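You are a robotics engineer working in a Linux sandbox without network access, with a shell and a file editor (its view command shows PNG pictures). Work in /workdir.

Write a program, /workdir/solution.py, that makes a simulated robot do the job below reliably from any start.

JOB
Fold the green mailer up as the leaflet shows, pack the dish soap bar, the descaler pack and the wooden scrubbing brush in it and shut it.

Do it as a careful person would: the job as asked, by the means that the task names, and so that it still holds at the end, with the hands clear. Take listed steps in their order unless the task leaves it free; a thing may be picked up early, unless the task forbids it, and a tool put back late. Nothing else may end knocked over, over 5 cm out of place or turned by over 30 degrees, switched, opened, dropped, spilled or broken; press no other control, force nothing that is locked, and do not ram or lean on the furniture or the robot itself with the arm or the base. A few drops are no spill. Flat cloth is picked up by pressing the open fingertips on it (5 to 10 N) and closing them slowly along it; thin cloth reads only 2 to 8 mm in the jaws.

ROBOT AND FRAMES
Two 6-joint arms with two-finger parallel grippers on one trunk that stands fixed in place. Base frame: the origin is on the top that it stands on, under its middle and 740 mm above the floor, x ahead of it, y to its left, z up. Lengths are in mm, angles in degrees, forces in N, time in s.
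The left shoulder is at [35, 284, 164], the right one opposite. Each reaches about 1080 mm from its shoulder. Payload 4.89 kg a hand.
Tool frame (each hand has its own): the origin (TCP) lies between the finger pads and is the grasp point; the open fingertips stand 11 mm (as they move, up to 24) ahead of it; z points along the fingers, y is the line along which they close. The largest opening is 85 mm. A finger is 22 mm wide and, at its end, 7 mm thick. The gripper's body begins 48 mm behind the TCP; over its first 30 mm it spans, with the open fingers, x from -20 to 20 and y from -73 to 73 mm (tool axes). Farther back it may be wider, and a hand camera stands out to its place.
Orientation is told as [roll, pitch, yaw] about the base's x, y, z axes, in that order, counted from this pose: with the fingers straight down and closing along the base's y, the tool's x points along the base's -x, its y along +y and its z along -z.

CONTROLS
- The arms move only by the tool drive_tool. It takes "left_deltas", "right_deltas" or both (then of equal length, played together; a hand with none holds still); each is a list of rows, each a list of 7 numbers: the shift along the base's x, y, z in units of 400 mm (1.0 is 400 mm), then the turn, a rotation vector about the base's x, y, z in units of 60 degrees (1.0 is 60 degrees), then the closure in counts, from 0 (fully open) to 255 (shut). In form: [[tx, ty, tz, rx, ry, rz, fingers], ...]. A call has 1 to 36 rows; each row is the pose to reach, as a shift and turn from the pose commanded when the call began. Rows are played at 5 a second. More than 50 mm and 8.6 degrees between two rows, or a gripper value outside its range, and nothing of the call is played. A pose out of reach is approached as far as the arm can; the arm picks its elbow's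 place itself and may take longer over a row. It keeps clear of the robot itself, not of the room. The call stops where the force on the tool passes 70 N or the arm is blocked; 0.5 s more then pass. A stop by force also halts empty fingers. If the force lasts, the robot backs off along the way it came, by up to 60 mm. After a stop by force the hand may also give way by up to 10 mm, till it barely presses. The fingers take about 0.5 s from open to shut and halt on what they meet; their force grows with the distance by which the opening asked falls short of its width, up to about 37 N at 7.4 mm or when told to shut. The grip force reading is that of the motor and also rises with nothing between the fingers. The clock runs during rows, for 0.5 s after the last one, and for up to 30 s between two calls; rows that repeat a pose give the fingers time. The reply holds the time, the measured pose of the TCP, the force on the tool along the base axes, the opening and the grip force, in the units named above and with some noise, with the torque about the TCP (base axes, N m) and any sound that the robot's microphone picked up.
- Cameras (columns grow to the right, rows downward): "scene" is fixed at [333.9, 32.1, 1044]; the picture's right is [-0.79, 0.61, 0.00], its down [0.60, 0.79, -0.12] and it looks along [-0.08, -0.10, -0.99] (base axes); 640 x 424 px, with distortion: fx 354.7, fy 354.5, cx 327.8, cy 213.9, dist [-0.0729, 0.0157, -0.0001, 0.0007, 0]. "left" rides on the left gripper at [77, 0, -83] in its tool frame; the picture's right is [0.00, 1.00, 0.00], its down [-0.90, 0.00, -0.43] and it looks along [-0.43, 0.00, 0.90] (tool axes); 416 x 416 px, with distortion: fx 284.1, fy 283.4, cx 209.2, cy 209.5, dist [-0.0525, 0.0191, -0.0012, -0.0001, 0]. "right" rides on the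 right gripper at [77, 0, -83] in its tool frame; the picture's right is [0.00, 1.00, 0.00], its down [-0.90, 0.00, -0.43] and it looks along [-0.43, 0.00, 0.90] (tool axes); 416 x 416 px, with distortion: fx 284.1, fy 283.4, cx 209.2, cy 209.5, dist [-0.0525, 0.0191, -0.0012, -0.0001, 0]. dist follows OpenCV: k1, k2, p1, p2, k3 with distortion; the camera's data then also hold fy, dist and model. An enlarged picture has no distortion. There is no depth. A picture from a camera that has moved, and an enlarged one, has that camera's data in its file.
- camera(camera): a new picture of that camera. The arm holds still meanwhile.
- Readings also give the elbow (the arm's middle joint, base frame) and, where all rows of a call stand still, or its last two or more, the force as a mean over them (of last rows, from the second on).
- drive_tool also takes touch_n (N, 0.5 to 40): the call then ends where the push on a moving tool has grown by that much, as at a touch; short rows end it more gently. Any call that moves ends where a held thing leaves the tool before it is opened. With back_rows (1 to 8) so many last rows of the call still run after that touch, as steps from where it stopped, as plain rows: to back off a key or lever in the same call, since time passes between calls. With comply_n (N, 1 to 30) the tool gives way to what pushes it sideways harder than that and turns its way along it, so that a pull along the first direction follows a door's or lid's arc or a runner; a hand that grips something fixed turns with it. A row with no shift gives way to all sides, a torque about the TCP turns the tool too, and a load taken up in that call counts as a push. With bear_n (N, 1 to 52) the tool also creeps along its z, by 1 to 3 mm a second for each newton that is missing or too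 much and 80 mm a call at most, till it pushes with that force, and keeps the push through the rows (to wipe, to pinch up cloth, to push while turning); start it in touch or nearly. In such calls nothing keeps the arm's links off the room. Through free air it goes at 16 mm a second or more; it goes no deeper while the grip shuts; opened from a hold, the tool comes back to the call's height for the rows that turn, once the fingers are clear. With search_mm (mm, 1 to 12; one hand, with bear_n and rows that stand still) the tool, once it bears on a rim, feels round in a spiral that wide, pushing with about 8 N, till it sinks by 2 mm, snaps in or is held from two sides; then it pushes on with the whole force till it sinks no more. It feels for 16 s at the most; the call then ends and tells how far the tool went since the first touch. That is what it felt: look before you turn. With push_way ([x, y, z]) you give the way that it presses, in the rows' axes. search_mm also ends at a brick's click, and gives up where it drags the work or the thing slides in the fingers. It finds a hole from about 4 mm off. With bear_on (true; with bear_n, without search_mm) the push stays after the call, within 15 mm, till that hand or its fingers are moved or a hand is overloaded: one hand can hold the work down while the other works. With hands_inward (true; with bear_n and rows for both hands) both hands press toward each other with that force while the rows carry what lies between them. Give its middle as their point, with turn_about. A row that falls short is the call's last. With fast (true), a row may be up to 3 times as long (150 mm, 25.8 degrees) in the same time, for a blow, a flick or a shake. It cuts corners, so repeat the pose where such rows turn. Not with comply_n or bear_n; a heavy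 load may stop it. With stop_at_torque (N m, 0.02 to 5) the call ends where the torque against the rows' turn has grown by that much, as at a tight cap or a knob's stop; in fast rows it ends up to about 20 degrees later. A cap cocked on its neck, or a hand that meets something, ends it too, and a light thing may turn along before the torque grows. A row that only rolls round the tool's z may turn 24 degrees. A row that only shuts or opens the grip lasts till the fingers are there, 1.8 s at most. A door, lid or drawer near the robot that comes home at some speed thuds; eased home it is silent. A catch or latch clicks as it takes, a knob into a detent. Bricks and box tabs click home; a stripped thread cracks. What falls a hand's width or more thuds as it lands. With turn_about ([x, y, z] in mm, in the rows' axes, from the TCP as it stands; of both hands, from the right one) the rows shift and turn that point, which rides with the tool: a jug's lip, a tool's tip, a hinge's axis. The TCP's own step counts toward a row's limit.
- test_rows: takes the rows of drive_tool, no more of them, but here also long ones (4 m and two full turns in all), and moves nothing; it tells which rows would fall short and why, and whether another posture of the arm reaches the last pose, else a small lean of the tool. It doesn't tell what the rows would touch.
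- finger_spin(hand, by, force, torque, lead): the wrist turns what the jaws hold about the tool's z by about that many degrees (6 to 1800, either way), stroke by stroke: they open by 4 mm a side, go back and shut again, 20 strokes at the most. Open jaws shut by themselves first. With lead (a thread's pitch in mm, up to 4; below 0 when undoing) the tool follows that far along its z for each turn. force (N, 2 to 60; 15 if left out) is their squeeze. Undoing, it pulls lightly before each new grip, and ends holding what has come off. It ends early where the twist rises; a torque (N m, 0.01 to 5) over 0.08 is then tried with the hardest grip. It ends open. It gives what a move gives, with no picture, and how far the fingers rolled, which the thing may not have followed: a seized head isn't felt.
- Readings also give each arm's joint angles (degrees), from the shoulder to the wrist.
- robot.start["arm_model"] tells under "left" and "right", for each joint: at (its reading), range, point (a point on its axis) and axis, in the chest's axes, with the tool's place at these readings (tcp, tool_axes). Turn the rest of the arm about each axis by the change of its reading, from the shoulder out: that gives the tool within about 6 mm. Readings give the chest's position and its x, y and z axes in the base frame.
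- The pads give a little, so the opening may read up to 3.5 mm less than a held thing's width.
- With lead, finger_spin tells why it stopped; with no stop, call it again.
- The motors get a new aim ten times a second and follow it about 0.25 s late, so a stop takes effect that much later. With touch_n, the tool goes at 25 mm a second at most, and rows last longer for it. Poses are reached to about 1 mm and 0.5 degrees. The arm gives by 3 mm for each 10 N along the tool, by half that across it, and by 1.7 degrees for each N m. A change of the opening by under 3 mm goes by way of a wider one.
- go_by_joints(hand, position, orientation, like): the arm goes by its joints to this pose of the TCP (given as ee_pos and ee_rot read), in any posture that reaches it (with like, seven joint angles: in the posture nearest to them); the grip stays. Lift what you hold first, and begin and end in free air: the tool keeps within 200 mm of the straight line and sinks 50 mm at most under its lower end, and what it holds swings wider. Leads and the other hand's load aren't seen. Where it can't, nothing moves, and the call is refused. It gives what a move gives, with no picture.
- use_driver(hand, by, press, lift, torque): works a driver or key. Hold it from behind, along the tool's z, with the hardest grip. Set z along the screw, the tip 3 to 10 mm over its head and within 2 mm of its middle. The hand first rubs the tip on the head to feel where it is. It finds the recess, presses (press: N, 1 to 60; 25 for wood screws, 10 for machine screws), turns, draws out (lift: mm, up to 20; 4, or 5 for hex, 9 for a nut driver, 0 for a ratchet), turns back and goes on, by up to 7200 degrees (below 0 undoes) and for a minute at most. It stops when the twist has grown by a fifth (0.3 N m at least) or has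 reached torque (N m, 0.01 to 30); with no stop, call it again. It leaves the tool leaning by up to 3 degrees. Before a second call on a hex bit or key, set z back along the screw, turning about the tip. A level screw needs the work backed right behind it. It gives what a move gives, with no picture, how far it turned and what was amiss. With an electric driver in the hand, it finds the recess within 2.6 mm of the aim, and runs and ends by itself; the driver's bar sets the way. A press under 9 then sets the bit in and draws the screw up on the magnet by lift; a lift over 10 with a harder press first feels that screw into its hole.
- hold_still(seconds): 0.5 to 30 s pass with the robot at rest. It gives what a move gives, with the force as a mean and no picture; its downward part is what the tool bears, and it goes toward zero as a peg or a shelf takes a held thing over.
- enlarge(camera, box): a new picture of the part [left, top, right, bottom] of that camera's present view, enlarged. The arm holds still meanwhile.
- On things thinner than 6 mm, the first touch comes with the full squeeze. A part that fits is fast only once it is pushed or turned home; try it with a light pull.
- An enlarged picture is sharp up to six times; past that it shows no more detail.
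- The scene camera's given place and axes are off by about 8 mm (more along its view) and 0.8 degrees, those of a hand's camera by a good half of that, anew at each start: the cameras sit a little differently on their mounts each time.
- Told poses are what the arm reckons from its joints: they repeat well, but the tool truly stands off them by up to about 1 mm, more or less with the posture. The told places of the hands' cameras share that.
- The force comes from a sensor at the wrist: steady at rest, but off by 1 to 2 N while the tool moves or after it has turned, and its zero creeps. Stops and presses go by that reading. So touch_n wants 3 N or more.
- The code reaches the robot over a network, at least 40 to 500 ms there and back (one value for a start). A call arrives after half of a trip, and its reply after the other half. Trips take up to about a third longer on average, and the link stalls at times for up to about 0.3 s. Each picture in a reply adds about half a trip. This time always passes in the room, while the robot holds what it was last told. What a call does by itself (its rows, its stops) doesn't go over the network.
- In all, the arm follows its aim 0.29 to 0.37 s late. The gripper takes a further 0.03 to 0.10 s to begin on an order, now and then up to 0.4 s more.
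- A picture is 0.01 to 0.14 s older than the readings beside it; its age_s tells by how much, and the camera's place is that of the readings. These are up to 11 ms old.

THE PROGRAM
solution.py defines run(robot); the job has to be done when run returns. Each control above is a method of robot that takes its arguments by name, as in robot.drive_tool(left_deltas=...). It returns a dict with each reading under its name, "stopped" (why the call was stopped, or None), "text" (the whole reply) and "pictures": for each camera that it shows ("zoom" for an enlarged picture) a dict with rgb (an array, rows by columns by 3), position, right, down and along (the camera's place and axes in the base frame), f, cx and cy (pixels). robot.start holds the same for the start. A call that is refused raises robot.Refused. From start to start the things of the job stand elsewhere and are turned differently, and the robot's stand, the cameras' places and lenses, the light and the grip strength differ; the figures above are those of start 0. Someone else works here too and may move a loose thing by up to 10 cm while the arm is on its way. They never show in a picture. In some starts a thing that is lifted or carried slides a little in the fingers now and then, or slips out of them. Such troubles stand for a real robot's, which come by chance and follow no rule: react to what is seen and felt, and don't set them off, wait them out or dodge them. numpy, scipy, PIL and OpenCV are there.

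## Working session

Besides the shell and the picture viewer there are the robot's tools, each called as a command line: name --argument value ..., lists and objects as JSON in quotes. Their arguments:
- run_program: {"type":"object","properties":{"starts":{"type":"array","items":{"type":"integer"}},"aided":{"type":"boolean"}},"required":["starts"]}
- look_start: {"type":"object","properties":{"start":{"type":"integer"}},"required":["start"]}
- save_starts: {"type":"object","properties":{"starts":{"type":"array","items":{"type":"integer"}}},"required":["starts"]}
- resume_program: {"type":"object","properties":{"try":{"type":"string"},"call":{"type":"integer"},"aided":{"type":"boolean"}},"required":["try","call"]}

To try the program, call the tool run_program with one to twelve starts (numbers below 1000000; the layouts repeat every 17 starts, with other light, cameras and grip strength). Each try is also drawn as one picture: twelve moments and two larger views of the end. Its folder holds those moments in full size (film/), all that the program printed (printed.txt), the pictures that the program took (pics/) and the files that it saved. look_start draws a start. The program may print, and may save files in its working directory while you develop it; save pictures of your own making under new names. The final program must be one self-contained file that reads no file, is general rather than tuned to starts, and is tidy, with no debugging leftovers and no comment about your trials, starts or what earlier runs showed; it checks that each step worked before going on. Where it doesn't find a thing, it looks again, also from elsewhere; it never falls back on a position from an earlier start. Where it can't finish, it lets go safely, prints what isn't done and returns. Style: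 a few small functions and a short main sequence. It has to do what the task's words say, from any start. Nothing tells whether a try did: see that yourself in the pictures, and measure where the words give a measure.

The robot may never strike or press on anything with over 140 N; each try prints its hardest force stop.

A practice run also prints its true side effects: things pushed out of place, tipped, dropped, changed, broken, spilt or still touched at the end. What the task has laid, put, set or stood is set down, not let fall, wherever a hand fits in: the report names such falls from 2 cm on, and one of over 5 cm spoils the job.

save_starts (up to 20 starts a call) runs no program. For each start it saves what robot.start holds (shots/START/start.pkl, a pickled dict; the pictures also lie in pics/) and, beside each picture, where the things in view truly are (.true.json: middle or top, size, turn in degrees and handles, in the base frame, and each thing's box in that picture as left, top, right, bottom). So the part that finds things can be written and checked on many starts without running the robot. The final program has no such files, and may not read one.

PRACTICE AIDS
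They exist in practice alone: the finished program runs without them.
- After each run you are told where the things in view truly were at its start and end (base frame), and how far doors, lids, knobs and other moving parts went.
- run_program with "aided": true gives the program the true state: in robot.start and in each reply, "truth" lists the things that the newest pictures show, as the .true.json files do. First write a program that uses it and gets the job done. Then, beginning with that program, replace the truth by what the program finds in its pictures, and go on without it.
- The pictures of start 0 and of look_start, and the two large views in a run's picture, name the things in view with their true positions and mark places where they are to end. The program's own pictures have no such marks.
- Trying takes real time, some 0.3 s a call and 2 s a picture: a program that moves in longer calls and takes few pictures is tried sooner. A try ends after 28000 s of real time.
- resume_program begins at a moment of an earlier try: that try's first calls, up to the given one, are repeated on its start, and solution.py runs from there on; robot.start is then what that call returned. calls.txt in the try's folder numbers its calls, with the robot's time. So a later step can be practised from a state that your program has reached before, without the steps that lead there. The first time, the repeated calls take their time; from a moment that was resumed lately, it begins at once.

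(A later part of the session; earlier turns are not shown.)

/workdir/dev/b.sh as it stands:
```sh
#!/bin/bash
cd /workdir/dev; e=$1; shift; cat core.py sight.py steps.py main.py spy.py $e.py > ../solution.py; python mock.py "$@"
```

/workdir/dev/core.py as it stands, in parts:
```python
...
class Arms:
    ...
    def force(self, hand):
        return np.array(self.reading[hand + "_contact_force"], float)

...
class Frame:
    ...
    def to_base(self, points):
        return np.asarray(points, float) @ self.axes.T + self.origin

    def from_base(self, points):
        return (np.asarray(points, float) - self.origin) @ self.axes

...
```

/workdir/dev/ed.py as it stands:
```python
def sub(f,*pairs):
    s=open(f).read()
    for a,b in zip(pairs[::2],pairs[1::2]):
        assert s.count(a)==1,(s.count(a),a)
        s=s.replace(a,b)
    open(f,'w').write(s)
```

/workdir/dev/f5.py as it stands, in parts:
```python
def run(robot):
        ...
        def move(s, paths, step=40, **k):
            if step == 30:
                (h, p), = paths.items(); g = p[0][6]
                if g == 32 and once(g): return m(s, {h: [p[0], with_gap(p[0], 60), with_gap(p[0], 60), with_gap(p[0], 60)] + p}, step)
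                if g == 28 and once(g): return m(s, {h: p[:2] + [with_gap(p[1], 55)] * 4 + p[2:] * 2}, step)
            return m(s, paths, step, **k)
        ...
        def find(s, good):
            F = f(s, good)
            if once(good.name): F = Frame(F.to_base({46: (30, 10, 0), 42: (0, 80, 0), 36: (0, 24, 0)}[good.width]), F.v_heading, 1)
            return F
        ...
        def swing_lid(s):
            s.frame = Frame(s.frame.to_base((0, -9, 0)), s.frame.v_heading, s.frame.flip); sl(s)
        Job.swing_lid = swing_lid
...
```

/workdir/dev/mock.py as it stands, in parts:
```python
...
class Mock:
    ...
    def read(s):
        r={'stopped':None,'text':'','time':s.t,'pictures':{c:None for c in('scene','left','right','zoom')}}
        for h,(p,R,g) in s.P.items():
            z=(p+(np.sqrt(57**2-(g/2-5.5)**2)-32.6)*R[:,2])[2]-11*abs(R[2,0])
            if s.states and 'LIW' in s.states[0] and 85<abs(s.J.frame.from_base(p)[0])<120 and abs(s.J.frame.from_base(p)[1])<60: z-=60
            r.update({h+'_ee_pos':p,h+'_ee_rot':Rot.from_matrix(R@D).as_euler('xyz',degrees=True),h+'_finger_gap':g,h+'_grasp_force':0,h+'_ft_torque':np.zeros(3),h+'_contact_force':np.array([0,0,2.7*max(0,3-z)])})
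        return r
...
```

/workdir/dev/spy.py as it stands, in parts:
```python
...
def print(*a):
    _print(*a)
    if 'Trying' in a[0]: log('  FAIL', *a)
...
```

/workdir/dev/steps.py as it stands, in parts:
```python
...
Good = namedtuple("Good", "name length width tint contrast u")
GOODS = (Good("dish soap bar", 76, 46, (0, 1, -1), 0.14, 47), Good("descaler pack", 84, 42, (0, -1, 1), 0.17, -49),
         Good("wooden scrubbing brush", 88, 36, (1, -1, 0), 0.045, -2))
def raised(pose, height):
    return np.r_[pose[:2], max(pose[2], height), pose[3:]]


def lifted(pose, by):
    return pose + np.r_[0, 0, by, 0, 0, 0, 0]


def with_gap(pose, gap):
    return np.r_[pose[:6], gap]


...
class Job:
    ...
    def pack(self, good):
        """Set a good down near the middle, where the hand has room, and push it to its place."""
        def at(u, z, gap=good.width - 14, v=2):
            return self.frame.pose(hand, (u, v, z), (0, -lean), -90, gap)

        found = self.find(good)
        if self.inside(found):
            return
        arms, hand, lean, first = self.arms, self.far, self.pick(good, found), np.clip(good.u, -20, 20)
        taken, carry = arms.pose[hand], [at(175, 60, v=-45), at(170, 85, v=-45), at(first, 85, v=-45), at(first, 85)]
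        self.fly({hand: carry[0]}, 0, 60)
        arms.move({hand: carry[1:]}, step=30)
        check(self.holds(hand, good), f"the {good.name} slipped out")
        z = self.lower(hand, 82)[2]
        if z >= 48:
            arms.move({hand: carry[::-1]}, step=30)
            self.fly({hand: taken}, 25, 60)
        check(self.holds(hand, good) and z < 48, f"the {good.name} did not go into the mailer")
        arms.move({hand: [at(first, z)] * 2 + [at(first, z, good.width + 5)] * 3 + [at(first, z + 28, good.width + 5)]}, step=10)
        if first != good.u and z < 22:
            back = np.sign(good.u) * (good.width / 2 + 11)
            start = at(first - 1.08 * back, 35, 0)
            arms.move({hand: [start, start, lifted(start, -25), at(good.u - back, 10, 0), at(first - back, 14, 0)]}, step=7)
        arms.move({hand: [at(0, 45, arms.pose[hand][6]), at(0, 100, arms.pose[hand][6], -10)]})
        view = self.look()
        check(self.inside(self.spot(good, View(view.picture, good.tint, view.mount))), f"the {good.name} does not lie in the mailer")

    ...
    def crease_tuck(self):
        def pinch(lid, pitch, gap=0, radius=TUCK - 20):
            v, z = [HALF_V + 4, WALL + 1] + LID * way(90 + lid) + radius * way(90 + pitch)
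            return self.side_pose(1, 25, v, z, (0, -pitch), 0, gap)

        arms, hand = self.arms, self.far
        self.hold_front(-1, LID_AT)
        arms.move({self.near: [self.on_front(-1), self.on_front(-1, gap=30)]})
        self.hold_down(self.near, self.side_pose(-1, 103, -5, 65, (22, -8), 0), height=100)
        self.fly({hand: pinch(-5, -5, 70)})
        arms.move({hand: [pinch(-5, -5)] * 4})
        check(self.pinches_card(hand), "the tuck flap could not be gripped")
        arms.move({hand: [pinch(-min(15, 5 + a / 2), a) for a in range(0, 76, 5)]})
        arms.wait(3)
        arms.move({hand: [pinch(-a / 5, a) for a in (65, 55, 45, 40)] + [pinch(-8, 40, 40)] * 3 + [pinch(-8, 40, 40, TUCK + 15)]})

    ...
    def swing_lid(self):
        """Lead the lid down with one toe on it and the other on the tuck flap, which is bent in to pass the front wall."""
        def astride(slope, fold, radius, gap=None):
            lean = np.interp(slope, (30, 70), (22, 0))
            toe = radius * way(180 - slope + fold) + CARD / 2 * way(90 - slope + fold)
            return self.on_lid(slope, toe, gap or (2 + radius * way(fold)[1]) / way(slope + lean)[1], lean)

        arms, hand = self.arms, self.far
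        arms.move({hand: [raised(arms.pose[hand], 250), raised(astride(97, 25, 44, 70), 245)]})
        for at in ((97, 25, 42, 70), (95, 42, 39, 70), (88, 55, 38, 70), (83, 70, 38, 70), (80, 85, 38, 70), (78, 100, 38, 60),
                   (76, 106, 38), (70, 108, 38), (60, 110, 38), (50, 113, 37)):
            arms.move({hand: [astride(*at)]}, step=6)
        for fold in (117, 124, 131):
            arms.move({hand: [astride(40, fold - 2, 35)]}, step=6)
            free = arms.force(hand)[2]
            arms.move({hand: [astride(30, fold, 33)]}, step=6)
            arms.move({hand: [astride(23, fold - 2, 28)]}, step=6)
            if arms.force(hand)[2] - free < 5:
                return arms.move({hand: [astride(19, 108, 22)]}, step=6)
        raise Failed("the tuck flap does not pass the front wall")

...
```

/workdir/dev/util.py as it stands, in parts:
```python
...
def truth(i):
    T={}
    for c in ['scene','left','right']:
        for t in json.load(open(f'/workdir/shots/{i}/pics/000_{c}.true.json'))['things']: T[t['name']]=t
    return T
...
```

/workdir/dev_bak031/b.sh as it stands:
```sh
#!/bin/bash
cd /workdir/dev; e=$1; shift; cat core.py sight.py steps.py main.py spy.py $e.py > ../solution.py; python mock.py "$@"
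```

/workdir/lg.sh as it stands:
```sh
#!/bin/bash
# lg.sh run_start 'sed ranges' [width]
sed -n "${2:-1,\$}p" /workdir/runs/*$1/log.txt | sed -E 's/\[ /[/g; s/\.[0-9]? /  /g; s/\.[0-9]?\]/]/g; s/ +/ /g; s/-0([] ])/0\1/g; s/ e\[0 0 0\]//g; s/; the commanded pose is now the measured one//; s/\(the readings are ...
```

```bash
cd /workdir/dev; python - <<'E'
from ed import sub
sub('steps.py',
'0.14, 47)','0.14, 53)','0.17, -49)','0.17, -55)',
'def at(u, z, gap=good.width - 14, v=2):','def at(u, z, gap=good.width - 14, v=4):',
'''            back = np.sign(good.u) * (good.width / 2 + 11)
            start = at(first - 1.08 * back, 35, 0)
            arms.move({hand: [start, start, lifted(start, -25), at(good.u - back, 10, 0), at(first - back, 14, 0)]}, step=7)
''','''            back = np.sign(good.u) * (good.width / 2 + 10.5)
            start = at(first - 1.09 * back, 35, 0, 6)
            arms.move({hand: [start, start, lifted(start, -25), at(good.u - back, 10, 0, 6), at(0, 14, 0)]}, step=7)
''',
'''            arms.move({hand: [astride(40, fold - 2, 35)]}, step=6)
            free = arms.force(hand)[2]
            arms.move({hand: [astride(30, fold, 33)]}, step=6)
            arms.move({hand: [astride(23, fold - 2, 28)]}, step=6)
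            if arms.force(hand)[2] - free < 5:
                return arms.move({hand: [astride(19, 108, 22)]}, step=6)
''','''            free = lead(40, fold - 2, 35)
            if all(lead(*at) - free < 4 for at in ((30, fold, 33), (26.5, fold, 31), (23, fold - 2, 28))):
                return lead(19, 108, 22)
''',
'''            arms.move({hand: [astride(*at)]}, step=6)
''','''            lead(*at)
''',
'''        arms, hand = self.arms, self.far
        arms.move({hand: [raised(''','''        def lead(*at):
            arms.move({hand: [astride(*at)]}, step=6)
            return arms.force(hand)[2]

        arms, hand = self.arms, self.far
        arms.move({hand: [raised(''')
s=open('f5.py').read()
s=s.replace('L == 6','L == 66').replace('L == 13','L == 133').replace('(0, -9, 0)','(0, -7, 0)').replace('36: (0, 24, 0)','36: (0, -22, 0)')
s=s.replace("return m(s, {h: p[:2] + [with_gap(p[1], 55)] * 4 + p[2:] * 2}, step)","return m(s, {h: p + [with_gap(p[2], 55)] * 4 + p[2:] * 2}, step)")
open('f5.py','w').write(s)
E
./b.sh f5 10 11 2>&1 | grep -vE "side_wall|ears" | cut -c1-260
```

```text
   fly:432<hold_front:718<wing:728 r:link/LLW3
   fly:432<hold_front:718<crease_tuck:824 r:link/LLW3
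   fly:432<hold_front:718<wing:728 r:link/LLW3
   fly:432<hold_front:718<crease_tuck:824 r:link/LLW3
```

run_program --starts '[10,11,14,20979,13209,2229,403]' --aided true

```text
start 10: the program ran to its end; ended at 807 s after 278 calls; force stops 0; side effects: pc descaler was dropped, not set down; descaler pack was let fall 7 cm into its place; picture: runs/034_start10/film.png
truly, at the start (base frame, mm): green mailer middle [276.0, -243.0, 2.0], turned 88.0 degrees; dish soap bar middle [136.0, 128.0, 18.0], turned -13.0 degrees; green mailer inside top [272.0, -243.0, 3.0], turned 88.0 degrees; descaler pack middle [175.0, 267.0, 18.0], turned -18.0 degrees; wooden scrubbing brush middle [156.0, 198.0, 19.0], turned -19.0 degrees; green mailer left front ear middle [360.0, -368.0, 2.0], turned to -0.0 degrees (shut 90.0, open 0.0); green mailer front wall middle [367.0, -247.0, 2.0], turned to 0.0 degrees (shut 90.0, open 0.0)
truly, at the end (base frame, mm): green mailer left wall top middle [229.0, -190.0, 64.0], turned to 94.0 degrees (shut 90.0, open 0.0); green mailer left lid wing middle [229.0, -182.0, 39.0], turned to 88.2 degrees (shut 90.0, open 0.0); green mailer left outer wall middle [229.0, -193.0, 33.0], turned to 89.6 degrees (shut 90.0, open 0.0); green mailer left inner wall middle [229.0, -187.0, 33.0], turned to 86.1 degrees (shut 90.0, open 0.0); green mailer right wall top middle [235.0, 0.0, 64.0], turned to 92.6 degrees (shut 90.0, open 0.0); green mailer front wall middle [291.0, -97.0, 33.0], turned to 89.1 degrees (shut 90.0, open 0.0); green mailer tuck flap middle [288.0, -96.0, 32.0], turned to 88.8 degrees (shut 90.0, open 0.0); green mailer lid middle [232.0, -95.0, 63.0], turned to 90.8 degrees (shut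 90.0, open 0.0); green mailer right outer wall middle [235.0, 4.0, 33.0], turned to 89.6 degrees (shut 90.0, open 0.0); green mailer right lid wing middle [234.0, -7.0, 39.0], turned to 89.0 degrees (shut 90.0, open 0.0); green mailer right inner wall middle [235.0, -3.0, 33.0], turned to 86.7 degrees (shut 90.0, open 0.0); bread board middle [156.0, 198.0, 5.0], turned -16.0 degrees; green mailer back wall middle [174.0, -93.0, 33.0], turned to 91.2 degrees (shut 90.0, open 0.0)
truly, parts that move: green mailer left front ear turns from 90 (shut) to 0 (open) degrees: -0 at the start, -14.9 to 163.9 on the way, 89.5 at the end; green mailer front wall turns from 90 (shut) to 0 (open) degrees: 0 at the start, 0 to 142 on the way, 89.1 at the end; green mailer left outer wall turns from 90 (shut) to 0 (open) degrees: -0 at the start, -0 to 90.5 on the way, 89.6 at the end; green mailer left wall top turns from 90 (shut) to 0 (open) degrees: 0 at the start, 0 to 98.6 on the way, 94 at the end; green mailer left inner wall turns from 90 (shut) to 0 (open) degrees: 0 at the start, 0 to 106.8 on the way, 86.1 at the end; green mailer right front ear turns from 90 (shut) to 0 (open) degrees: -0 at the start, -14.9 to 162.1 on the way, 89.5 at the end; green mailer back wall turns from 90 (shut) to 0 (open) degrees: -0 at the start, -0.1 to 139.3 on the way, 91.2 at the end; green mailer lid turns from 90 (shut) to 0 (open) degrees: -0 at the start, -9.6 to 90.8 on the way, 90.8 at the end
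Trying again: the dish soap bar slipped out.
Trying again: the dish soap bar was not gripped.
Trying again: the descaler pack slipped out.

start 11: the program ran to its end; ended at 794 s after 274 calls; force stops 0; side effects: none; picture: runs/034_start11/film.png
truly, at the start (base frame, mm): green mailer middle [180.0, -98.0, 2.0], turned 111.0 degrees; dish soap bar middle [262.0, 300.0, 18.0], turned 171.0 degrees; green mailer inside top [176.0, -99.0, 3.0], turned 111.0 degrees; descaler pack middle [232.0, 159.0, 18.0], turned 166.0 degrees; wooden scrubbing brush middle [247.0, 230.0, 19.0], turned 165.0 degrees; green mailer left front ear middle [306.0, -180.0, 2.0], turned to -0.0 degrees (shut 90.0, open 0.0); green mailer front wall middle [264.0, -66.0, 2.0], turned to 0.0 degrees (shut 90.0, open 0.0)
truly, at the end (base frame, mm): green mailer left wall top middle [228.0, -192.0, 64.0], turned to 93.6 degrees (shut 90.0, open 0.0); bread board middle [247.0, 230.0, 5.0], turned 168.0 degrees; green mailer left outer wall middle [228.0, -195.0, 33.0], turned to 89.6 degrees (shut 90.0, open 0.0); green mailer left lid wing middle [228.0, -184.0, 39.0], turned to 89.0 degrees (shut 90.0, open 0.0); green mailer left inner wall middle [228.0, -188.0, 33.0], turned to 85.8 degrees (shut 90.0, open 0.0); green mailer right wall top middle [233.0, -2.0, 64.0], turned to 92.8 degrees (shut 90.0, open 0.0); green mailer front wall middle [290.0, -98.0, 33.0], turned to 88.8 degrees (shut 90.0, open 0.0); green mailer tuck flap middle [287.0, -98.0, 32.0], turned to 88.5 degrees (shut 90.0, open 0.0); green mailer lid middle [230.0, -97.0, 62.0], turned to 91.1 degrees (shut 90.0, open 0.0); green mailer right outer wall middle [233.0,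 2.0, 33.0], turned to 89.6 degrees (shut 90.0, open 0.0); green mailer right lid wing middle [232.0, -9.0, 39.0], turned to 89.0 degrees (shut 90.0, open 0.0); green mailer right inner wall middle [233.0, -5.0, 33.0], turned to 86.5 degrees (shut 90.0, open 0.0); green mailer back wall middle [172.0, -95.0, 33.0], turned to 91.2 degrees (shut 90.0, open 0.0)
truly, parts that move: green mailer left front ear turns from 90 (shut) to 0 (open) degrees: -0 at the start, -21.9 to 162.9 on the way, 89.5 at the end; green mailer front wall turns from 90 (shut) to 0 (open) degrees: 0 at the start, 0 to 144.3 on the way, 88.8 at the end; green mailer left inner wall turns from 90 (shut) to 0 (open) degrees: 0 at the start, 0 to 109.8 on the way, 85.8 at the end; green mailer left wall top turns from 90 (shut) to 0 (open) degrees: 0 at the start, 0 to 95.5 on the way, 93.6 at the end; green mailer left outer wall turns from 90 (shut) to 0 (open) degrees: -0 at the start, -0 to 90.6 on the way, 89.6 at the end; green mailer back wall turns from 90 (shut) to 0 (open) degrees: -0 at the start, -0.1 to 138.8 on the way, 91.2 at the end; green mailer right outer wall turns from 90 (shut) to 0 (open) degrees: -0 at the start, -0.2 to 90.4 on the way, 89.6 at the end; green mailer right back ear turns from 90 (shut) to 0 (open) degrees: 0 at the start, -6.5 to 157.3 on the way, 89.5 at the end
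Trying again: the dish soap bar was not gripped.
Trying again: the descaler pack was not gripped.

start 14: the program ran to its end; ended at 706 s after 251 calls; force stops 0; side effects: none; picture: runs/034_start14/film.png
truly, at the start (base frame, mm): green mailer middle [279.0, -209.0, 2.0], turned 55.0 degrees; dish soap bar middle [224.0, 119.0, 18.0], turned -76.0 degrees; green mailer inside top [276.0, -207.0, 3.0], turned 55.0 degrees; descaler pack middle [366.0, 145.0, 18.0], turned -81.0 degrees; wooden scrubbing brush middle [295.0, 132.0, 19.0], turned -82.0 degrees; green mailer right inner wall middle [394.0, -46.0, 2.0], turned to 0.0 degrees (shut 90.0, open 0.0); bread board middle [295.0, 132.0, 5.0], turned -79.0 degrees; green mailer right wall top middle [374.0, -74.0, 2.0], turned to 0.0 degrees (shut 90.0, open 0.0); green mailer right outer wall middle [354.0, -103.0, 2.0], turned to -0.0 degrees (shut 90.0, open 0.0); green mailer right front ear middle [422.0, -162.0, 2.0], turned to -0.0 degrees (shut 90.0, open 0.0); green mailer front wall middle [353.0, -261.0, 2.0], turned to 0.0 degrees (shut 90.0, open 0.0); green mailer right back ear middle [276.0, -58.0, 2.0], turned to 0.0 degrees (shut 90.0, open 0.0)
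truly, at the end (base frame, mm): bread board middle [292.0, 137.0, 5.0], turned -83.0 degrees; green mailer left wall top middle [227.0, -189.0, 64.0], turned to 92.9 degrees (shut 90.0, open 0.0); green mailer left outer wall middle [227.0, -193.0, 33.0], turned to 89.6 degrees (shut 90.0, open 0.0); green mailer left lid wing middle [227.0, -182.0, 39.0], turned to 89.0 degrees (shut 90.0, open 0.0); green mailer left inner wall middle [227.0, -186.0, 33.0], turned to 86.4 degrees (shut 90.0, open 0.0); green mailer right wall top middle [232.0, 1.0, 64.0], turned to 92.5 degrees (shut 90.0, open 0.0); green mailer front wall middle [290.0, -96.0, 33.0], turned to 88.4 degrees (shut 90.0, open 0.0); green mailer tuck flap middle [286.0, -96.0, 32.0], turned to 88.5 degrees (shut 90.0, open 0.0); green mailer lid middle [230.0, -94.0, 62.0], turned to 91.1 degrees (shut 90.0, open 0.0); green mailer right outer wall middle [232.0, 4.0, 33.0], turned to 89.6 degrees (shut 90.0, open 0.0); green mailer right lid wing middle [232.0, -7.0, 39.0], turned to 89.0 degrees (shut 90.0, open 0.0); green mailer right inner wall middle [232.0, -3.0, 33.0], turned to 86.8 degrees (shut 90.0, open 0.0); green mailer back wall middle [172.0, -93.0, 33.0], turned to 91.2 degrees (shut 90.0, open 0.0)
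truly, parts that move: green mailer right inner wall turns from 90 (shut) to 0 (open) degrees: 0 at the start, 0 to 109.7 on the way, 86.8 at the end; green mailer right wall top turns from 90 (shut) to 0 (open) degrees: 0 at the start, 0 to 97.9 on the way, 92.5 at the end; green mailer right outer wall turns from 90 (shut) to 0 (open) degrees: -0 at the start, -0.1 to 90.4 on the way, 89.6 at the end; green mailer right front ear turns from 90 (shut) to 0 (open) degrees: -0 at the start, -19.7 to 160.2 on the way, 89.5 at the end; green mailer front wall turns from 90 (shut) to 0 (open) degrees: 0 at the start, 0 to 143.5 on the way, 88.4 at the end; green mailer right back ear turns from 90 (shut) to 0 (open) degrees: 0 at the start, -6.4 to 161.2 on the way, 89.5 at the end; green mailer left front ear turns from 90 (shut) to 0 (open) degrees: -0 at the start, -19.7 to 162 on the way, 89.5 at the end; green mailer left outer wall turns from 90 (shut) to 0 (open) degrees: -0 at the start, -0 to 90.4 on the way, 89.6 at the end

start 20979: the program ran to its end; ended at 699 s after 245 calls; force stops 0; side effects: none; picture: runs/034_start20979/film.png
truly, at the start (base frame, mm): green mailer middle [309.0, -147.0, 2.0], turned 57.0 degrees; dish soap bar middle [213.0, 258.0, 18.0], turned -134.0 degrees; green mailer inside top [306.0, -145.0, 3.0], turned 57.0 degrees; descaler pack middle [312.0, 153.0, 18.0], turned -139.0 degrees; wooden scrubbing brush middle [263.0, 206.0, 19.0], turned -140.0 degrees; green mailer right front ear middle [449.0, -93.0, 2.0], turned to -0.0 degrees (shut 90.0, open 0.0); green mailer front wall middle [385.0, -196.0, 2.0], turned to 0.0 degrees (shut 90.0, open 0.0); green mailer right wall top middle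 [398.0, -8.0, 2.0], turned to 0.0 degrees (shut 90.0, open 0.0); green mailer right outer wall middle [379.0, -37.0, 2.0], turned to -0.0 degrees (shut 90.0, open 0.0); green mailer right inner wall middle [416.0, 21.0, 2.0], turned to 0.0 degrees (shut 90.0, open 0.0); green mailer left front ear middle [319.0, -297.0, 2.0], turned to -0.0 degrees (shut 90.0, open 0.0); green mailer right back ear middle [299.0, 3.0, 2.0], turned to 0.0 degrees (shut 90.0, open 0.0)
truly, at the end (base frame, mm): green mailer left wall top middle [227.0, -192.0, 64.0], turned to 93.9 degrees (shut 90.0, open 0.0); bread board middle [262.0, 206.0, 5.0], turned -137.0 degrees; green mailer left lid wing middle [227.0, -184.0, 39.0], turned to 88.2 degrees (shut 90.0, open 0.0); green mailer left outer wall middle [227.0, -195.0, 33.0], turned to 89.6 degrees (shut 90.0, open 0.0); green mailer left inner wall middle [228.0, -188.0, 33.0], turned to 86.2 degrees (shut 90.0, open 0.0); green mailer right wall top middle [233.0, -2.0, 64.0], turned to 92.3 degrees (shut 90.0, open 0.0); green mailer front wall middle [290.0, -98.0, 33.0], turned to 88.8 degrees (shut 90.0, open 0.0); green mailer tuck flap middle [287.0, -98.0, 32.0], turned to 88.8 degrees (shut 90.0, open 0.0); green mailer lid middle [230.0, -97.0, 62.0], turned to 90.8 degrees (shut 90.0, open 0.0); green mailer right outer wall middle [233.0, 2.0, 33.0], turned to 89.6 degrees (shut 90.0, open 0.0); green mailer right lid wing middle [232.0, -9.0, 39.0], turned to 89.0 degrees (shut 90.0, open 0.0); green mailer right inner wall middle [233.0, -5.0, 33.0], turned to 87.1 degrees (shut 90.0, open 0.0); green mailer back wall middle [172.0, -95.0, 33.0], turned to 91.2 degrees (shut 90.0, open 0.0)
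truly, parts that move: green mailer right front ear turns from 90 (shut) to 0 (open) degrees: -0 at the start, -20.6 to 160.8 on the way, 89.5 at the end; green mailer front wall turns from 90 (shut) to 0 (open) degrees: 0 at the start, 0 to 143.8 on the way, 88.8 at the end; green mailer right wall top turns from 90 (shut) to 0 (open) degrees: 0 at the start, 0 to 97.6 on the way, 92.3 at the end; green mailer right outer wall turns from 90 (shut) to 0 (open) degrees: -0 at the start, -0.2 to 90.4 on the way, 89.6 at the end; green mailer right inner wall turns from 90 (shut) to 0 (open) degrees: 0 at the start, 0 to 109.6 on the way, 87.1 at the end; green mailer left front ear turns from 90 (shut) to 0 (open) degrees: -0 at the start, -20.6 to 163.3 on the way, 89.5 at the end; green mailer right back ear turns from 90 (shut) to 0 (open) degrees: 0 at the start, -6.6 to 158.7 on the way, 89.5 at the end; green mailer left outer wall turns from 90 (shut) to 0 (open) degrees: -0 at the start, -0 to 90.4 on the way, 89.6 at the end

start 13209: the program ran to its end; ended at 762 s after 249 calls; force stops 0; side effects: none; picture: runs/034_start13209/film.png
truly, at the start (base frame, mm): green mailer middle [260.0, -187.0, 2.0], turned 123.0 degrees; dish soap bar middle [246.0, 117.0, 18.0], turned -16.0 degrees; green mailer inside top [257.0, -189.0, 3.0], turned 123.0 degrees; descaler pack middle [293.0, 253.0, 18.0], turned -21.0 degrees; wooden scrubbing brush middle [269.0, 185.0, 19.0], turned -22.0 degrees; green mailer left front ear middle [402.0, -239.0, 2.0], turned to -0.0 degrees (shut 90.0, open 0.0); green mailer front wall middle [336.0, -137.0, 2.0], turned to 0.0 degrees (shut 90.0, open 0.0); green mailer left wall top middle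 [351.0, -324.0, 2.0], turned to 0.0 degrees (shut 90.0, open 0.0); green mailer left outer wall middle [332.0, -295.0, 2.0], turned to -0.0 degrees (shut 90.0, open 0.0); green mailer left inner wall middle [370.0, -353.0, 2.0], turned to 0.0 degrees (shut 90.0, open 0.0); green mailer right front ear middle [268.0, -37.0, 2.0], turned to -0.0 degrees (shut 90.0, open 0.0); green mailer left back ear middle [253.0, -337.0, 2.0], turned to 0.0 degrees (shut 90.0, open 0.0); bread board middle [269.0, 185.0, 5.0], turned -19.0 degrees; green mailer back wall middle [185.0, -237.0, 2.0], turned to -0.0 degrees (shut 90.0, open 0.0); green mailer right outer wall middle [189.0, -78.0, 2.0], turned to -0.0 degrees (shut 90.0, open 0.0)
truly, at the end (base frame, mm): bread board middle [269.0, 185.0, 5.0], turned -19.0 degrees; green mailer left wall top middle [229.0, -191.0, 64.0], turned to 93.1 degrees (shut 90.0, open 0.0); green mailer left outer wall middle [229.0, -194.0, 33.0], turned to 89.6 degrees (shut 90.0, open 0.0); green mailer left lid wing middle [229.0, -183.0, 39.0], turned to 89.0 degrees (shut 90.0, open 0.0); green mailer left inner wall middle [230.0, -187.0, 33.0], turned to 86.3 degrees (shut 90.0, open 0.0); green mailer right wall top middle [234.0, 0.0, 64.0], turned to 92.6 degrees (shut 90.0, open 0.0); green mailer front wall middle [291.0, -97.0, 33.0], turned to 89.1 degrees (shut 90.0, open 0.0); green mailer tuck flap middle [288.0, -97.0, 32.0], turned to 88.8 degrees (shut 90.0, open 0.0); green mailer lid middle [232.0, -96.0, 63.0], turned to 90.8 degrees (shut 90.0, open 0.0); green mailer right outer wall middle [234.0, 3.0, 33.0], turned to 89.6 degrees (shut 90.0, open 0.0); green mailer right lid wing middle [234.0, -8.0, 39.0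], turned to 89.0 degrees (shut 90.0, open 0.0); green mailer right inner wall middle [234.0, -4.0, 33.0], turned to 86.8 degrees (shut 90.0, open 0.0); green mailer back wall middle [174.0, -94.0, 33.0], turned to 91.2 degrees (shut 90.0, open 0.0)
truly, parts that move: green mailer left front ear turns from 90 (shut) to 0 (open) degrees: -0 at the start, -21.2 to 162.8 on the way, 89.5 at the end; green mailer front wall turns from 90 (shut) to 0 (open) degrees: 0 at the start, 0 to 144.1 on the way, 89.1 at the end; green mailer left wall top turns from 90 (shut) to 0 (open) degrees: 0 at the start, 0 to 97.6 on the way, 93.1 at the end; green mailer left outer wall turns from 90 (shut) to 0 (open) degrees: -0 at the start, -0 to 90.5 on the way, 89.6 at the end; green mailer left inner wall turns from 90 (shut) to 0 (open) degrees: 0 at the start, 0 to 109.7 on the way, 86.3 at the end; green mailer right front ear turns from 90 (shut) to 0 (open) degrees: -0 at the start, -21.2 to 162.3 on the way, 89.5 at the end; green mailer left back ear turns from 90 (shut) to 0 (open) degrees: 0 at the start, -1.2 to 159.1 on the way, 89.5 at the end; green mailer back wall turns from 90 (shut) to 0 (open) degrees: -0 at the start, -0.1 to 138.9 on the way, 91.2 at the end

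start 2229: the program ran to its end; ended at 745 s after 264 calls; force stops 0; side effects: none; picture: runs/034_start2229/film.png
truly, at the start (base frame, mm): green mailer middle [18.0, 212.0, 2.0], turned -70.0 degrees; dish soap bar middle [136.0, -255.0, 18.0], turned -64.0 degrees; green mailer inside top [22.0, 213.0, 3.0], turned -70.0 degrees; descaler pack middle [269.0, -199.0, 18.0], turned -69.0 degrees; wooden scrubbing brush middle [202.0, -227.0, 19.0], turned -70.0 degrees; mailer leaflet middle [511.0, 52.0, 133.0], turned -107.0 degrees; green mailer tuck flap middle [267.0, 302.0, 2.0], turned to -0.0 degrees (shut 90.0, open 0.0); green mailer lid middle [187.0, 273.0, 2.0], turned to -0.0 degrees (shut 90.0, open 0.0)
truly, at the end (base frame, mm): mailer leaflet middle [518.0, 50.0, 133.0], turned -107.0 degrees; bread board middle [202.0, -227.0, 5.0], turned -67.0 degrees; green mailer front wall middle [288.0, 96.0, 33.0], turned to 88.7 degrees (shut 90.0, open 0.0); green mailer lid middle [228.0, 96.0, 62.0], turned to 91.1 degrees (shut 90.0, open 0.0); green mailer left outer wall middle [230.0, -3.0, 33.0], turned to 89.6 degrees (shut 90.0, open 0.0); green mailer back wall middle [170.0, 95.0, 33.0], turned to 91.2 degrees (shut 90.0, open 0.0)
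truly, parts that move: green mailer tuck flap turns from 90 (shut) to 0 (open) degrees: -0 at the start, -28.3 to 111.8 on the way, 88.5 at the end; green mailer lid turns from 90 (shut) to 0 (open) degrees: -0 at the start, -8.1 to 91.1 on the way, 91.1 at the end; green mailer back wall turns from 90 (shut) to 0 (open) degrees: -0 at the start, -0.1 to 139.2 on the way, 91.2 at the end; green mailer right back ear turns from 90 (shut) to 0 (open) degrees: 0 at the start, -1.3 to 161.8 on the way, 89.5 at the end; green mailer left lid wing turns from 90 (shut) to 0 (open) degrees: 0 at the start, 0 to 95.4 on the way, 89 at the end; green mailer left back ear turns from 90 (shut) to 0 (open) degrees: 0 at the start, -6.8 to 159.6 on the way, 89.5 at the end; green mailer right outer wall turns from 90 (shut) to 0 (open) degrees: -0 at the start, -0 to 90.7 on the way, 89.6 at the end; green mailer left outer wall turns from 90 (shut) to 0 (open) degrees: -0 at the start, -0.2 to 90.4 on the way, 89.6 at the end
Trying again: the wooden scrubbing brush slipped out.

start 403: the program ran to its end; ended at 700 s after 246 calls; force stops 0; side effects: none; picture: runs/034_start403/film.png
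truly, at the start (base frame, mm): green mailer middle [218.0, -169.0, 2.0], turned 56.0 degrees; dish soap bar middle [268.0, 202.0, 18.0], turned 59.0 degrees; green mailer inside top [215.0, -166.0, 3.0], turned 56.0 degrees; descaler pack middle [149.0, 283.0, 18.0], turned 54.0 degrees; wooden scrubbing brush middle [209.0, 243.0, 19.0], turned 53.0 degrees; green mailer right front ear middle [360.0, -117.0, 2.0], turned to -0.0 degrees (shut 90.0, open 0.0); green mailer front wall middle [293.0, -219.0, 2.0], turned to 0.0 degrees (shut 90.0, open 0.0); green mailer right inner wall middle [329.0, -3.0, 2.0], turned to 0.0 degrees (shut 90.0, open 0.0); green mailer right wall top middle [310.0, -31.0, 2.0], turned to -0.0 degrees (shut 90.0, open 0.0); green mailer right outer wall middle [290.0, -60.0, 2.0], turned to -0.0 degrees (shut 90.0, open 0.0); bread board middle [209.0, 243.0, 5.0], turned 56.0 degrees
truly, at the end (base frame, mm): green mailer left wall top middle [230.0, -191.0, 64.0], turned to 93.2 degrees (shut 90.0, open 0.0); green mailer left lid wing middle [230.0, -183.0, 40.0], turned to 89.0 degrees (shut 90.0, open 0.0); green mailer left outer wall middle [230.0, -194.0, 33.0], turned to 89.6 degrees (shut 90.0, open 0.0); green mailer left inner wall middle [230.0, -187.0, 33.0], turned to 86.1 degrees (shut 90.0, open 0.0); green mailer right wall top middle [234.0, -1.0, 64.0], turned to 92.5 degrees (shut 90.0, open 0.0); bread board middle [209.0, 243.0, 5.0], turned 56.0 degrees; green mailer front wall middle [291.0, -97.0, 33.0], turned to 89.1 degrees (shut 90.0, open 0.0); green mailer tuck flap middle [288.0, -97.0, 33.0], turned to 89.2 degrees (shut 90.0, open 0.0); green mailer lid middle [232.0, -96.0, 63.0], turned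 to 90.4 degrees (shut 90.0, open 0.0); green mailer right outer wall middle [234.0, 3.0, 33.0], turned to 89.6 degrees (shut 90.0, open 0.0); green mailer right lid wing middle [234.0, -8.0, 40.0], turned to 89.0 degrees (shut 90.0, open 0.0); green mailer right inner wall middle [234.0, -4.0, 33.0], turned to 86.8 degrees (shut 90.0, open 0.0); green mailer back wall middle [174.0, -94.0, 33.0], turned to 91.2 degrees (shut 90.0, open 0.0)
truly, parts that move: green mailer right front ear turns from 90 (shut) to 0 (open) degrees: -0 at the start, -22 to 160.1 on the way, 89.5 at the end; green mailer front wall turns from 90 (shut) to 0 (open) degrees: 0 at the start, 0 to 144.4 on the way, 89.1 at the end; green mailer right inner wall turns from 90 (shut) to 0 (open) degrees: 0 at the start, 0 to 109.1 on the way, 86.8 at the end; green mailer right wall top turns from 90 (shut) to 0 (open) degrees: -0 at the start, -0 to 98.6 on the way, 92.5 at the end; green mailer right outer wall turns from 90 (shut) to 0 (open) degrees: -0 at the start, -0.2 to 90.4 on the way, 89.6 at the end; green mailer left front ear turns from 90 (shut) to 0 (open) degrees: -0 at the start, -22 to 162.2 on the way, 89.5 at the end; green mailer back wall turns from 90 (shut) to 0 (open) degrees: -0 at the start, -0.1 to 138.5 on the way, 91.2 at the end; green mailer right back ear turns from 90 (shut) to 0 (open) degrees: 0 at the start, -5.9 to 159.6 on the way, 89.5 at the end
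```

```bash
cd /workdir; python sum.py 034_ | sed 's/Trying again: //g' | cut -c1-600; ./lg.sh 034_start2229 '/== 12/,/== 13/' 230 | grep -vE "view" | sed -E 's/ L F\[[^]]*\]//'; 
```

```text
034_start10 4#55 see mailer [0.2, 3.2, -0.0] ; 6#106 see mailer [0.9, 4.0, 0.0] ; 7#135 see mailer [0.7, 4.8, 0.0] ; 10#167 FAIL the dish soap bar slipped out. ; 10#174 see bar [4.2, 1.6, 2.4] ; 10#179 FAIL the dish soap bar was not gripped. ; 10#200 see bar [0.2, -2.0, 5.2] ; 11#210 FAIL the descaler pack slipped out. ; 11#219 see pack [-2.5, 0.9, -8.4] ; 12#236 see brush [4.7, 1.0, 8.8] ; END [53 1 12] [-23 0 12] [-3 3 30] 90.8 88.8 88.2 89.0
034_start11 6#106 see mailer [-2.2, 3.7, 0.9] ; 7#135 see mailer [-2.1, 3.2, -0.1] ; 10#165 FAIL the dish soap bar was not gripped. ; 10#187 see bar [3.9, 0.4, 2.1] ; 11#194 FAIL the descaler pack was not gripped. ; END [61 5 12] [-53 8 12] [ 1 13 13] 91.1 88.5 89.0 89.0
034_start14 END [57 5 12] [-61 2 12] [-3 3 13] 91.1 88.5 89.0 89.0
034_start403 10#171 see bar [1.3, -0.3, 3.1] ; END [58 3 12] [-57 6 12] [-1 4 13] 90.4 89.2 89.0 89.0
034_start2229 10#173 see bar [-0.5, -0.8, -3.6] ; 11#190 see pack [-1.6, 1.1, -2.7] ; 12#198 row 12 (right hand): the held thing left the tool ; 12#200 FAIL the wooden scrubbing brush slipped out. ; END [59 2 12] [-58 3 12] [-1 3 13] 91.1 88.5 89.0 89.0
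034_start13209 7#136 see mailer [0.3, 4.3, -0.4] ; END [59 1 12] [-58 5 12] [-1 2 13] 90.8 88.8 89.0 89.0
034_start20979 6#104 see mailer [-1.0, 3.7, 0.6] ; 7#133 see mailer [-0.5, 3.8, -0.3] ; 12#190 see brush [3.1, -1.5, -0.0] ; END [59 4 12] [-56 5 12] [ 0 3 13] 90.8 88.8 88.2 89.0
== 12 pack the wooden scrubbing brush @190
 SEE brush 0,139 [202,1 -227,5] 110,0 err [0,1 0,5] -0,0 
 SEE brush 0,145 [201,6 -228,3] 110,4 err [0,8 1, ] 0,4 
#195 fly<pick R g60 F[0 4 8] |
#196 lower<pick R e[0 -1 10] g58 F[0 0 3] | ["stopped in row 10 (right hand): the force on the tool changed by as much as was asked; the commanded pose now lies on the row's line, as far along as the tool got"]
#197 pick<pack R e[0 1 0] g36 F[0 0 0] |
#198 fly<pack R e[99 64 0] g21 F[0 0 -2] | brush[206,-208,19],-51,0 ['stopped in row 12 (right hand): the held thing left the tool']
#199 fly<pack L g49 F[0 0 -1] R e[0 0 0 ] g21 F[0 -3 -8] |
#200 pack R g21 F[0 -3 -8] |
 FAIL Trying again: the wooden scrubbing brush slipped out.
#201 let_go L g69 F[0 0 -1 ] R F[0 -3 -8] |
#202 let_go R g42 F[0 -3 -8] |
#203 fly<let_go L g49 F[0 0 0] R g49 F[0 -1 -2] |
 SEE mailer 0,130 [228,2 96,1] -178,2 err [0,2 -1,8] -0,2 
 SEE brush 0,108 [206,3 -209,5] 129,4 err [0,7 1,4] 0,4 
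 SEE brush 0,125 [205,6 -209,3] 129,4 err [1,1 0,8] 0,4 
#210 fly<pick R g60 F[0 0 0] |
#211 lower<pick R e[0 0 10] g60 F[0 0 1 ] | ["stopped in row 10 (right hand): the force on the tool changed by as much as was asked; the commanded pose now lies on the row's line, as far along as the tool got"]
#212 pick<pack R e[0 0 1 ] g36 F[0 1 2] |
#213 fly<pack R g36 F[0 -3 -8] | brush[276,-85,65],169,3
#214 fly<pack R g36 F[0 -2 -7] | brush[280,-78,65],-178,0
#215 pack R g36 F[0 -3 -7] | brush[-2,3,89],-178,0
#216 lower<pack R e[0 0 4] g36 F[0 0 0] | brush[-2,2,13],-178,0 ["stopped in row 21 (right hand): the force on the tool changed by as much as was asked; the commanded pose now lies on the row's line, as far along as the
#217 pack R g40 F[0 0 0] | pack[-59,2,12],-175,0 bar[59,-1,12],-179,0
#218 pack R g40 F[0 0 0] |
 SEE mailer 0,130 [227,9 96, ] -178,2 err [0,1 -2,1] -0,2 
 SEE brush 0,524 [225,2 96,6] 3,0 err [-1,3 0,9] 1,0 
== 13 fold the tuck flap @221
```

```bash
cd /workdir/dev; grep -h leaflet ../runs/034_start2229/log.txt ../runs/031_start15/log.txt | sed -E 's/ [LR] .*\|/ |/' | cut -c1-150; cat > t7.py <<'E'
import sys; L=int(sys.argv[1]); sys.argv=['x']
import mock, util, numpy as np
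S=mock.S
names=['root']*22+['fore']*10+['w1']*6+['w2']*6+['body']*6+['cam']*6+['fing']*16
st=util.start(L); st['truth']=list(util.truth(L).values()); m=mock.Mock(st)
print(util.truth(L).get('mailer leaflet'))
sp=S['Arms'].spread; out={}
def spread(s,paths,step):
    rows=sp(s,paths,step); f=sys._getframe(2)
    tag=f.f_code.co_name+'<'+f.f_back.f_code.co_name+'<'+f.f_back.f_back.f_code.co_name
    for h in rows:
        for p in rows[h]:
            B=np.vstack(S['arm_balls'](h,p)[:3]); x=B[:,0]+B[:,3]; j=x.argmax()
            out[tag]=max(out.get(tag,(0,)),(int(x[j]),h[0],names[j],int(B[j,1]),int(B[j,2])))
    return rows
S['Arms'].spread=spread
S['dev'](m)
print(st['left_ee_pos'],st['right_ee_pos'])
for k,v in out.items():
    if v[0]>490: print(k,v)
E
./b.sh f1; python t7.py 2
```

```text
#157 t466 fly<view | leaflet[518,50,133],-107,0
#9 t24 hold_down<stand_up | leaflet[554,-5,133],-88,0
#165 t483 fly<pack | pack[257,-141,65],90,28 leaflet[560,-4,133],-89,0
{'name': 'mailer leaflet', 'centre': [511.0, 52.0, 133.0], 'size': [420.0, 193.0, 265.0], 'yaw': -107.0, 'tilt': 0, 'foot_top_z': [0.0, 265.0], 'box': [315, -1, 421, 153]}
[531.5, 177.3, 239.3] [574.8, -314.0, 298.6]
fly<view<find_blank (634, 'r', 'cam', -314, 398)
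back_wall<logged<dev (576, 'l', 'body', 214, 356)
ears<persist<logged (525, 'l', 'w2', 176, 263)
fly<ears<persist (540, 'l', 'w2', 166, 500)
fly<hold_side<side_wall (504, 'l', 'w2', 398, 549)
fly<hold_front<wing (491, 'l', 'w2', 234, 371)
crease_tuck<persist<logged (547, 'r', 'w1', -55, 347)
```

View /workdir/runs/034_start2229/film.png

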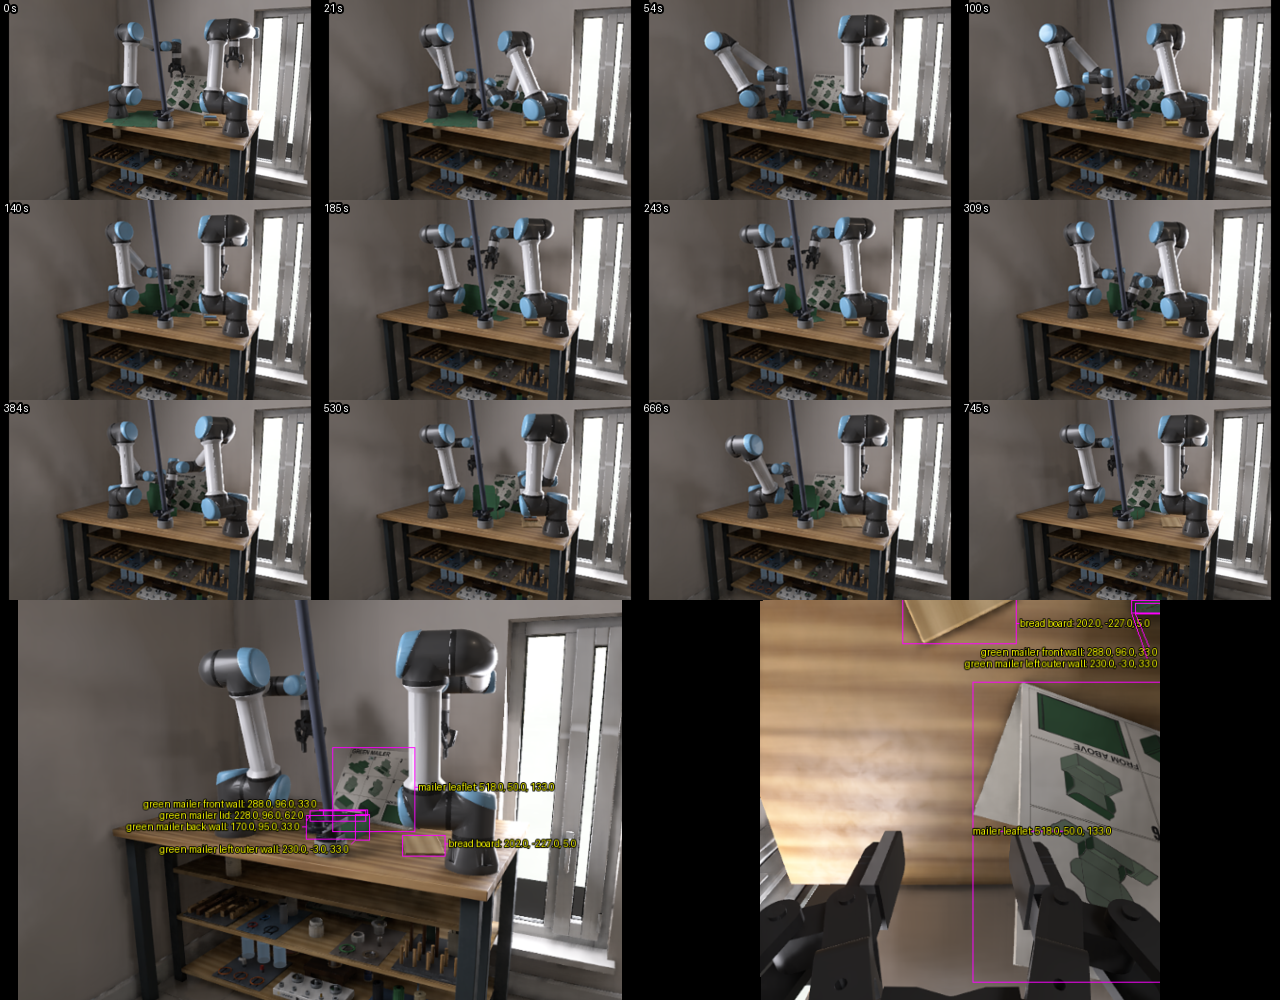

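```bash
cd /workdir/dev; cat > t7.py <<'E'
import sys; Ls=list(map(int,sys.argv[1:])); sys.argv=['x']
import mock, util, numpy as np
S=mock.S
names=['root']*22+['fore']*10+['w1']*6+['w2']*6+['body']*6+['cam']*6+['fing']*16
sp=S['Arms'].spread; tw=S['Frame'].toward
for L in Ls:
  st=util.start(L); st['truth']=list(util.truth(L).values()); m=mock.Mock(st)
  t=util.truth(L)['mailer leaflet']; F=S['Frame'](t['centre'],t['yaw']+90,1)
  P=F.to_base([(u,-96+134*s,265*s) for u in np.linspace(-210,210,43) for s in np.linspace(0,1,30)]); out={}
  def spread(s,paths,step):
    rows=sp(s,paths,step); f=sys._getframe(2)
    tag=f.f_code.co_name+'<'+f.f_back.f_code.co_name+'<'+f.f_back.f_back.f_code.co_name
    for h in rows:
        for p in rows[h]:
            B=np.vstack(S['arm_balls'](h,p)[:3]); x=S['cdist'](B[:,:3],P).min(1)-B[:,3]; j=x.argmin()
            out[tag]=min(out.get(tag,(999,)),(int(x[j]),h[0],names[j],*map(int,B[j,:3])))
    return rows
  def toward(s,g):
    fr=tw(s,g); f=sys._getframe(1).f_code.co_name
    O=np.array([(a*u,v,0) for u,v in S['HALF_BLANK'] for a in (1,-1) if f=='bring' or f=='slide' and abs(v)<60 ] or [(0,0,0)])
    d=min(min([-96-q[1] for q in F.from_base(x.to_base(O)) if abs(q[0])<210] or [99]) for x in fr); out['blank '+f]=min(out.get('blank '+f,(999,)),(int(d),))
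    return fr
  S['Arms'].spread=spread; S['Frame'].toward=toward
  S['dev'](m)
  print(L,[(k,v) for k,v in out.items() if v[0]<25])
E
python t7.py 2 15 | sed "s/'//g"
```

```text
2 [(fly<view<find_blank, (8, l, fing, 531, 134, 227)), (blank bring, (20,)), (ears<persist<logged, (-16, l, cam, 501, 161, 104)), (fly<ears<persist, (-16, l, cam, 501, 161, 114)), (fly<pack<persist, (9, r, cam, 406, -73, 134)), (pack<persist<logged, (22, r, cam, 405, -68, 159))]
15 [(blank bring, (3,)), (fly<hold_down<stand_up, (1, l, fing, 437, 168, 16)), (hold_down<stand_up<bring, (-2, l, fing, 437, 168, 6)), (stand_up<bring<persist, (0, l, fing, 434, 169, 6)), (ears<persist<logged, (-16, l, cam, 501, 161, 104)), (fly<ears<persist, (-16, l, cam, 501, 161, 114))]
```

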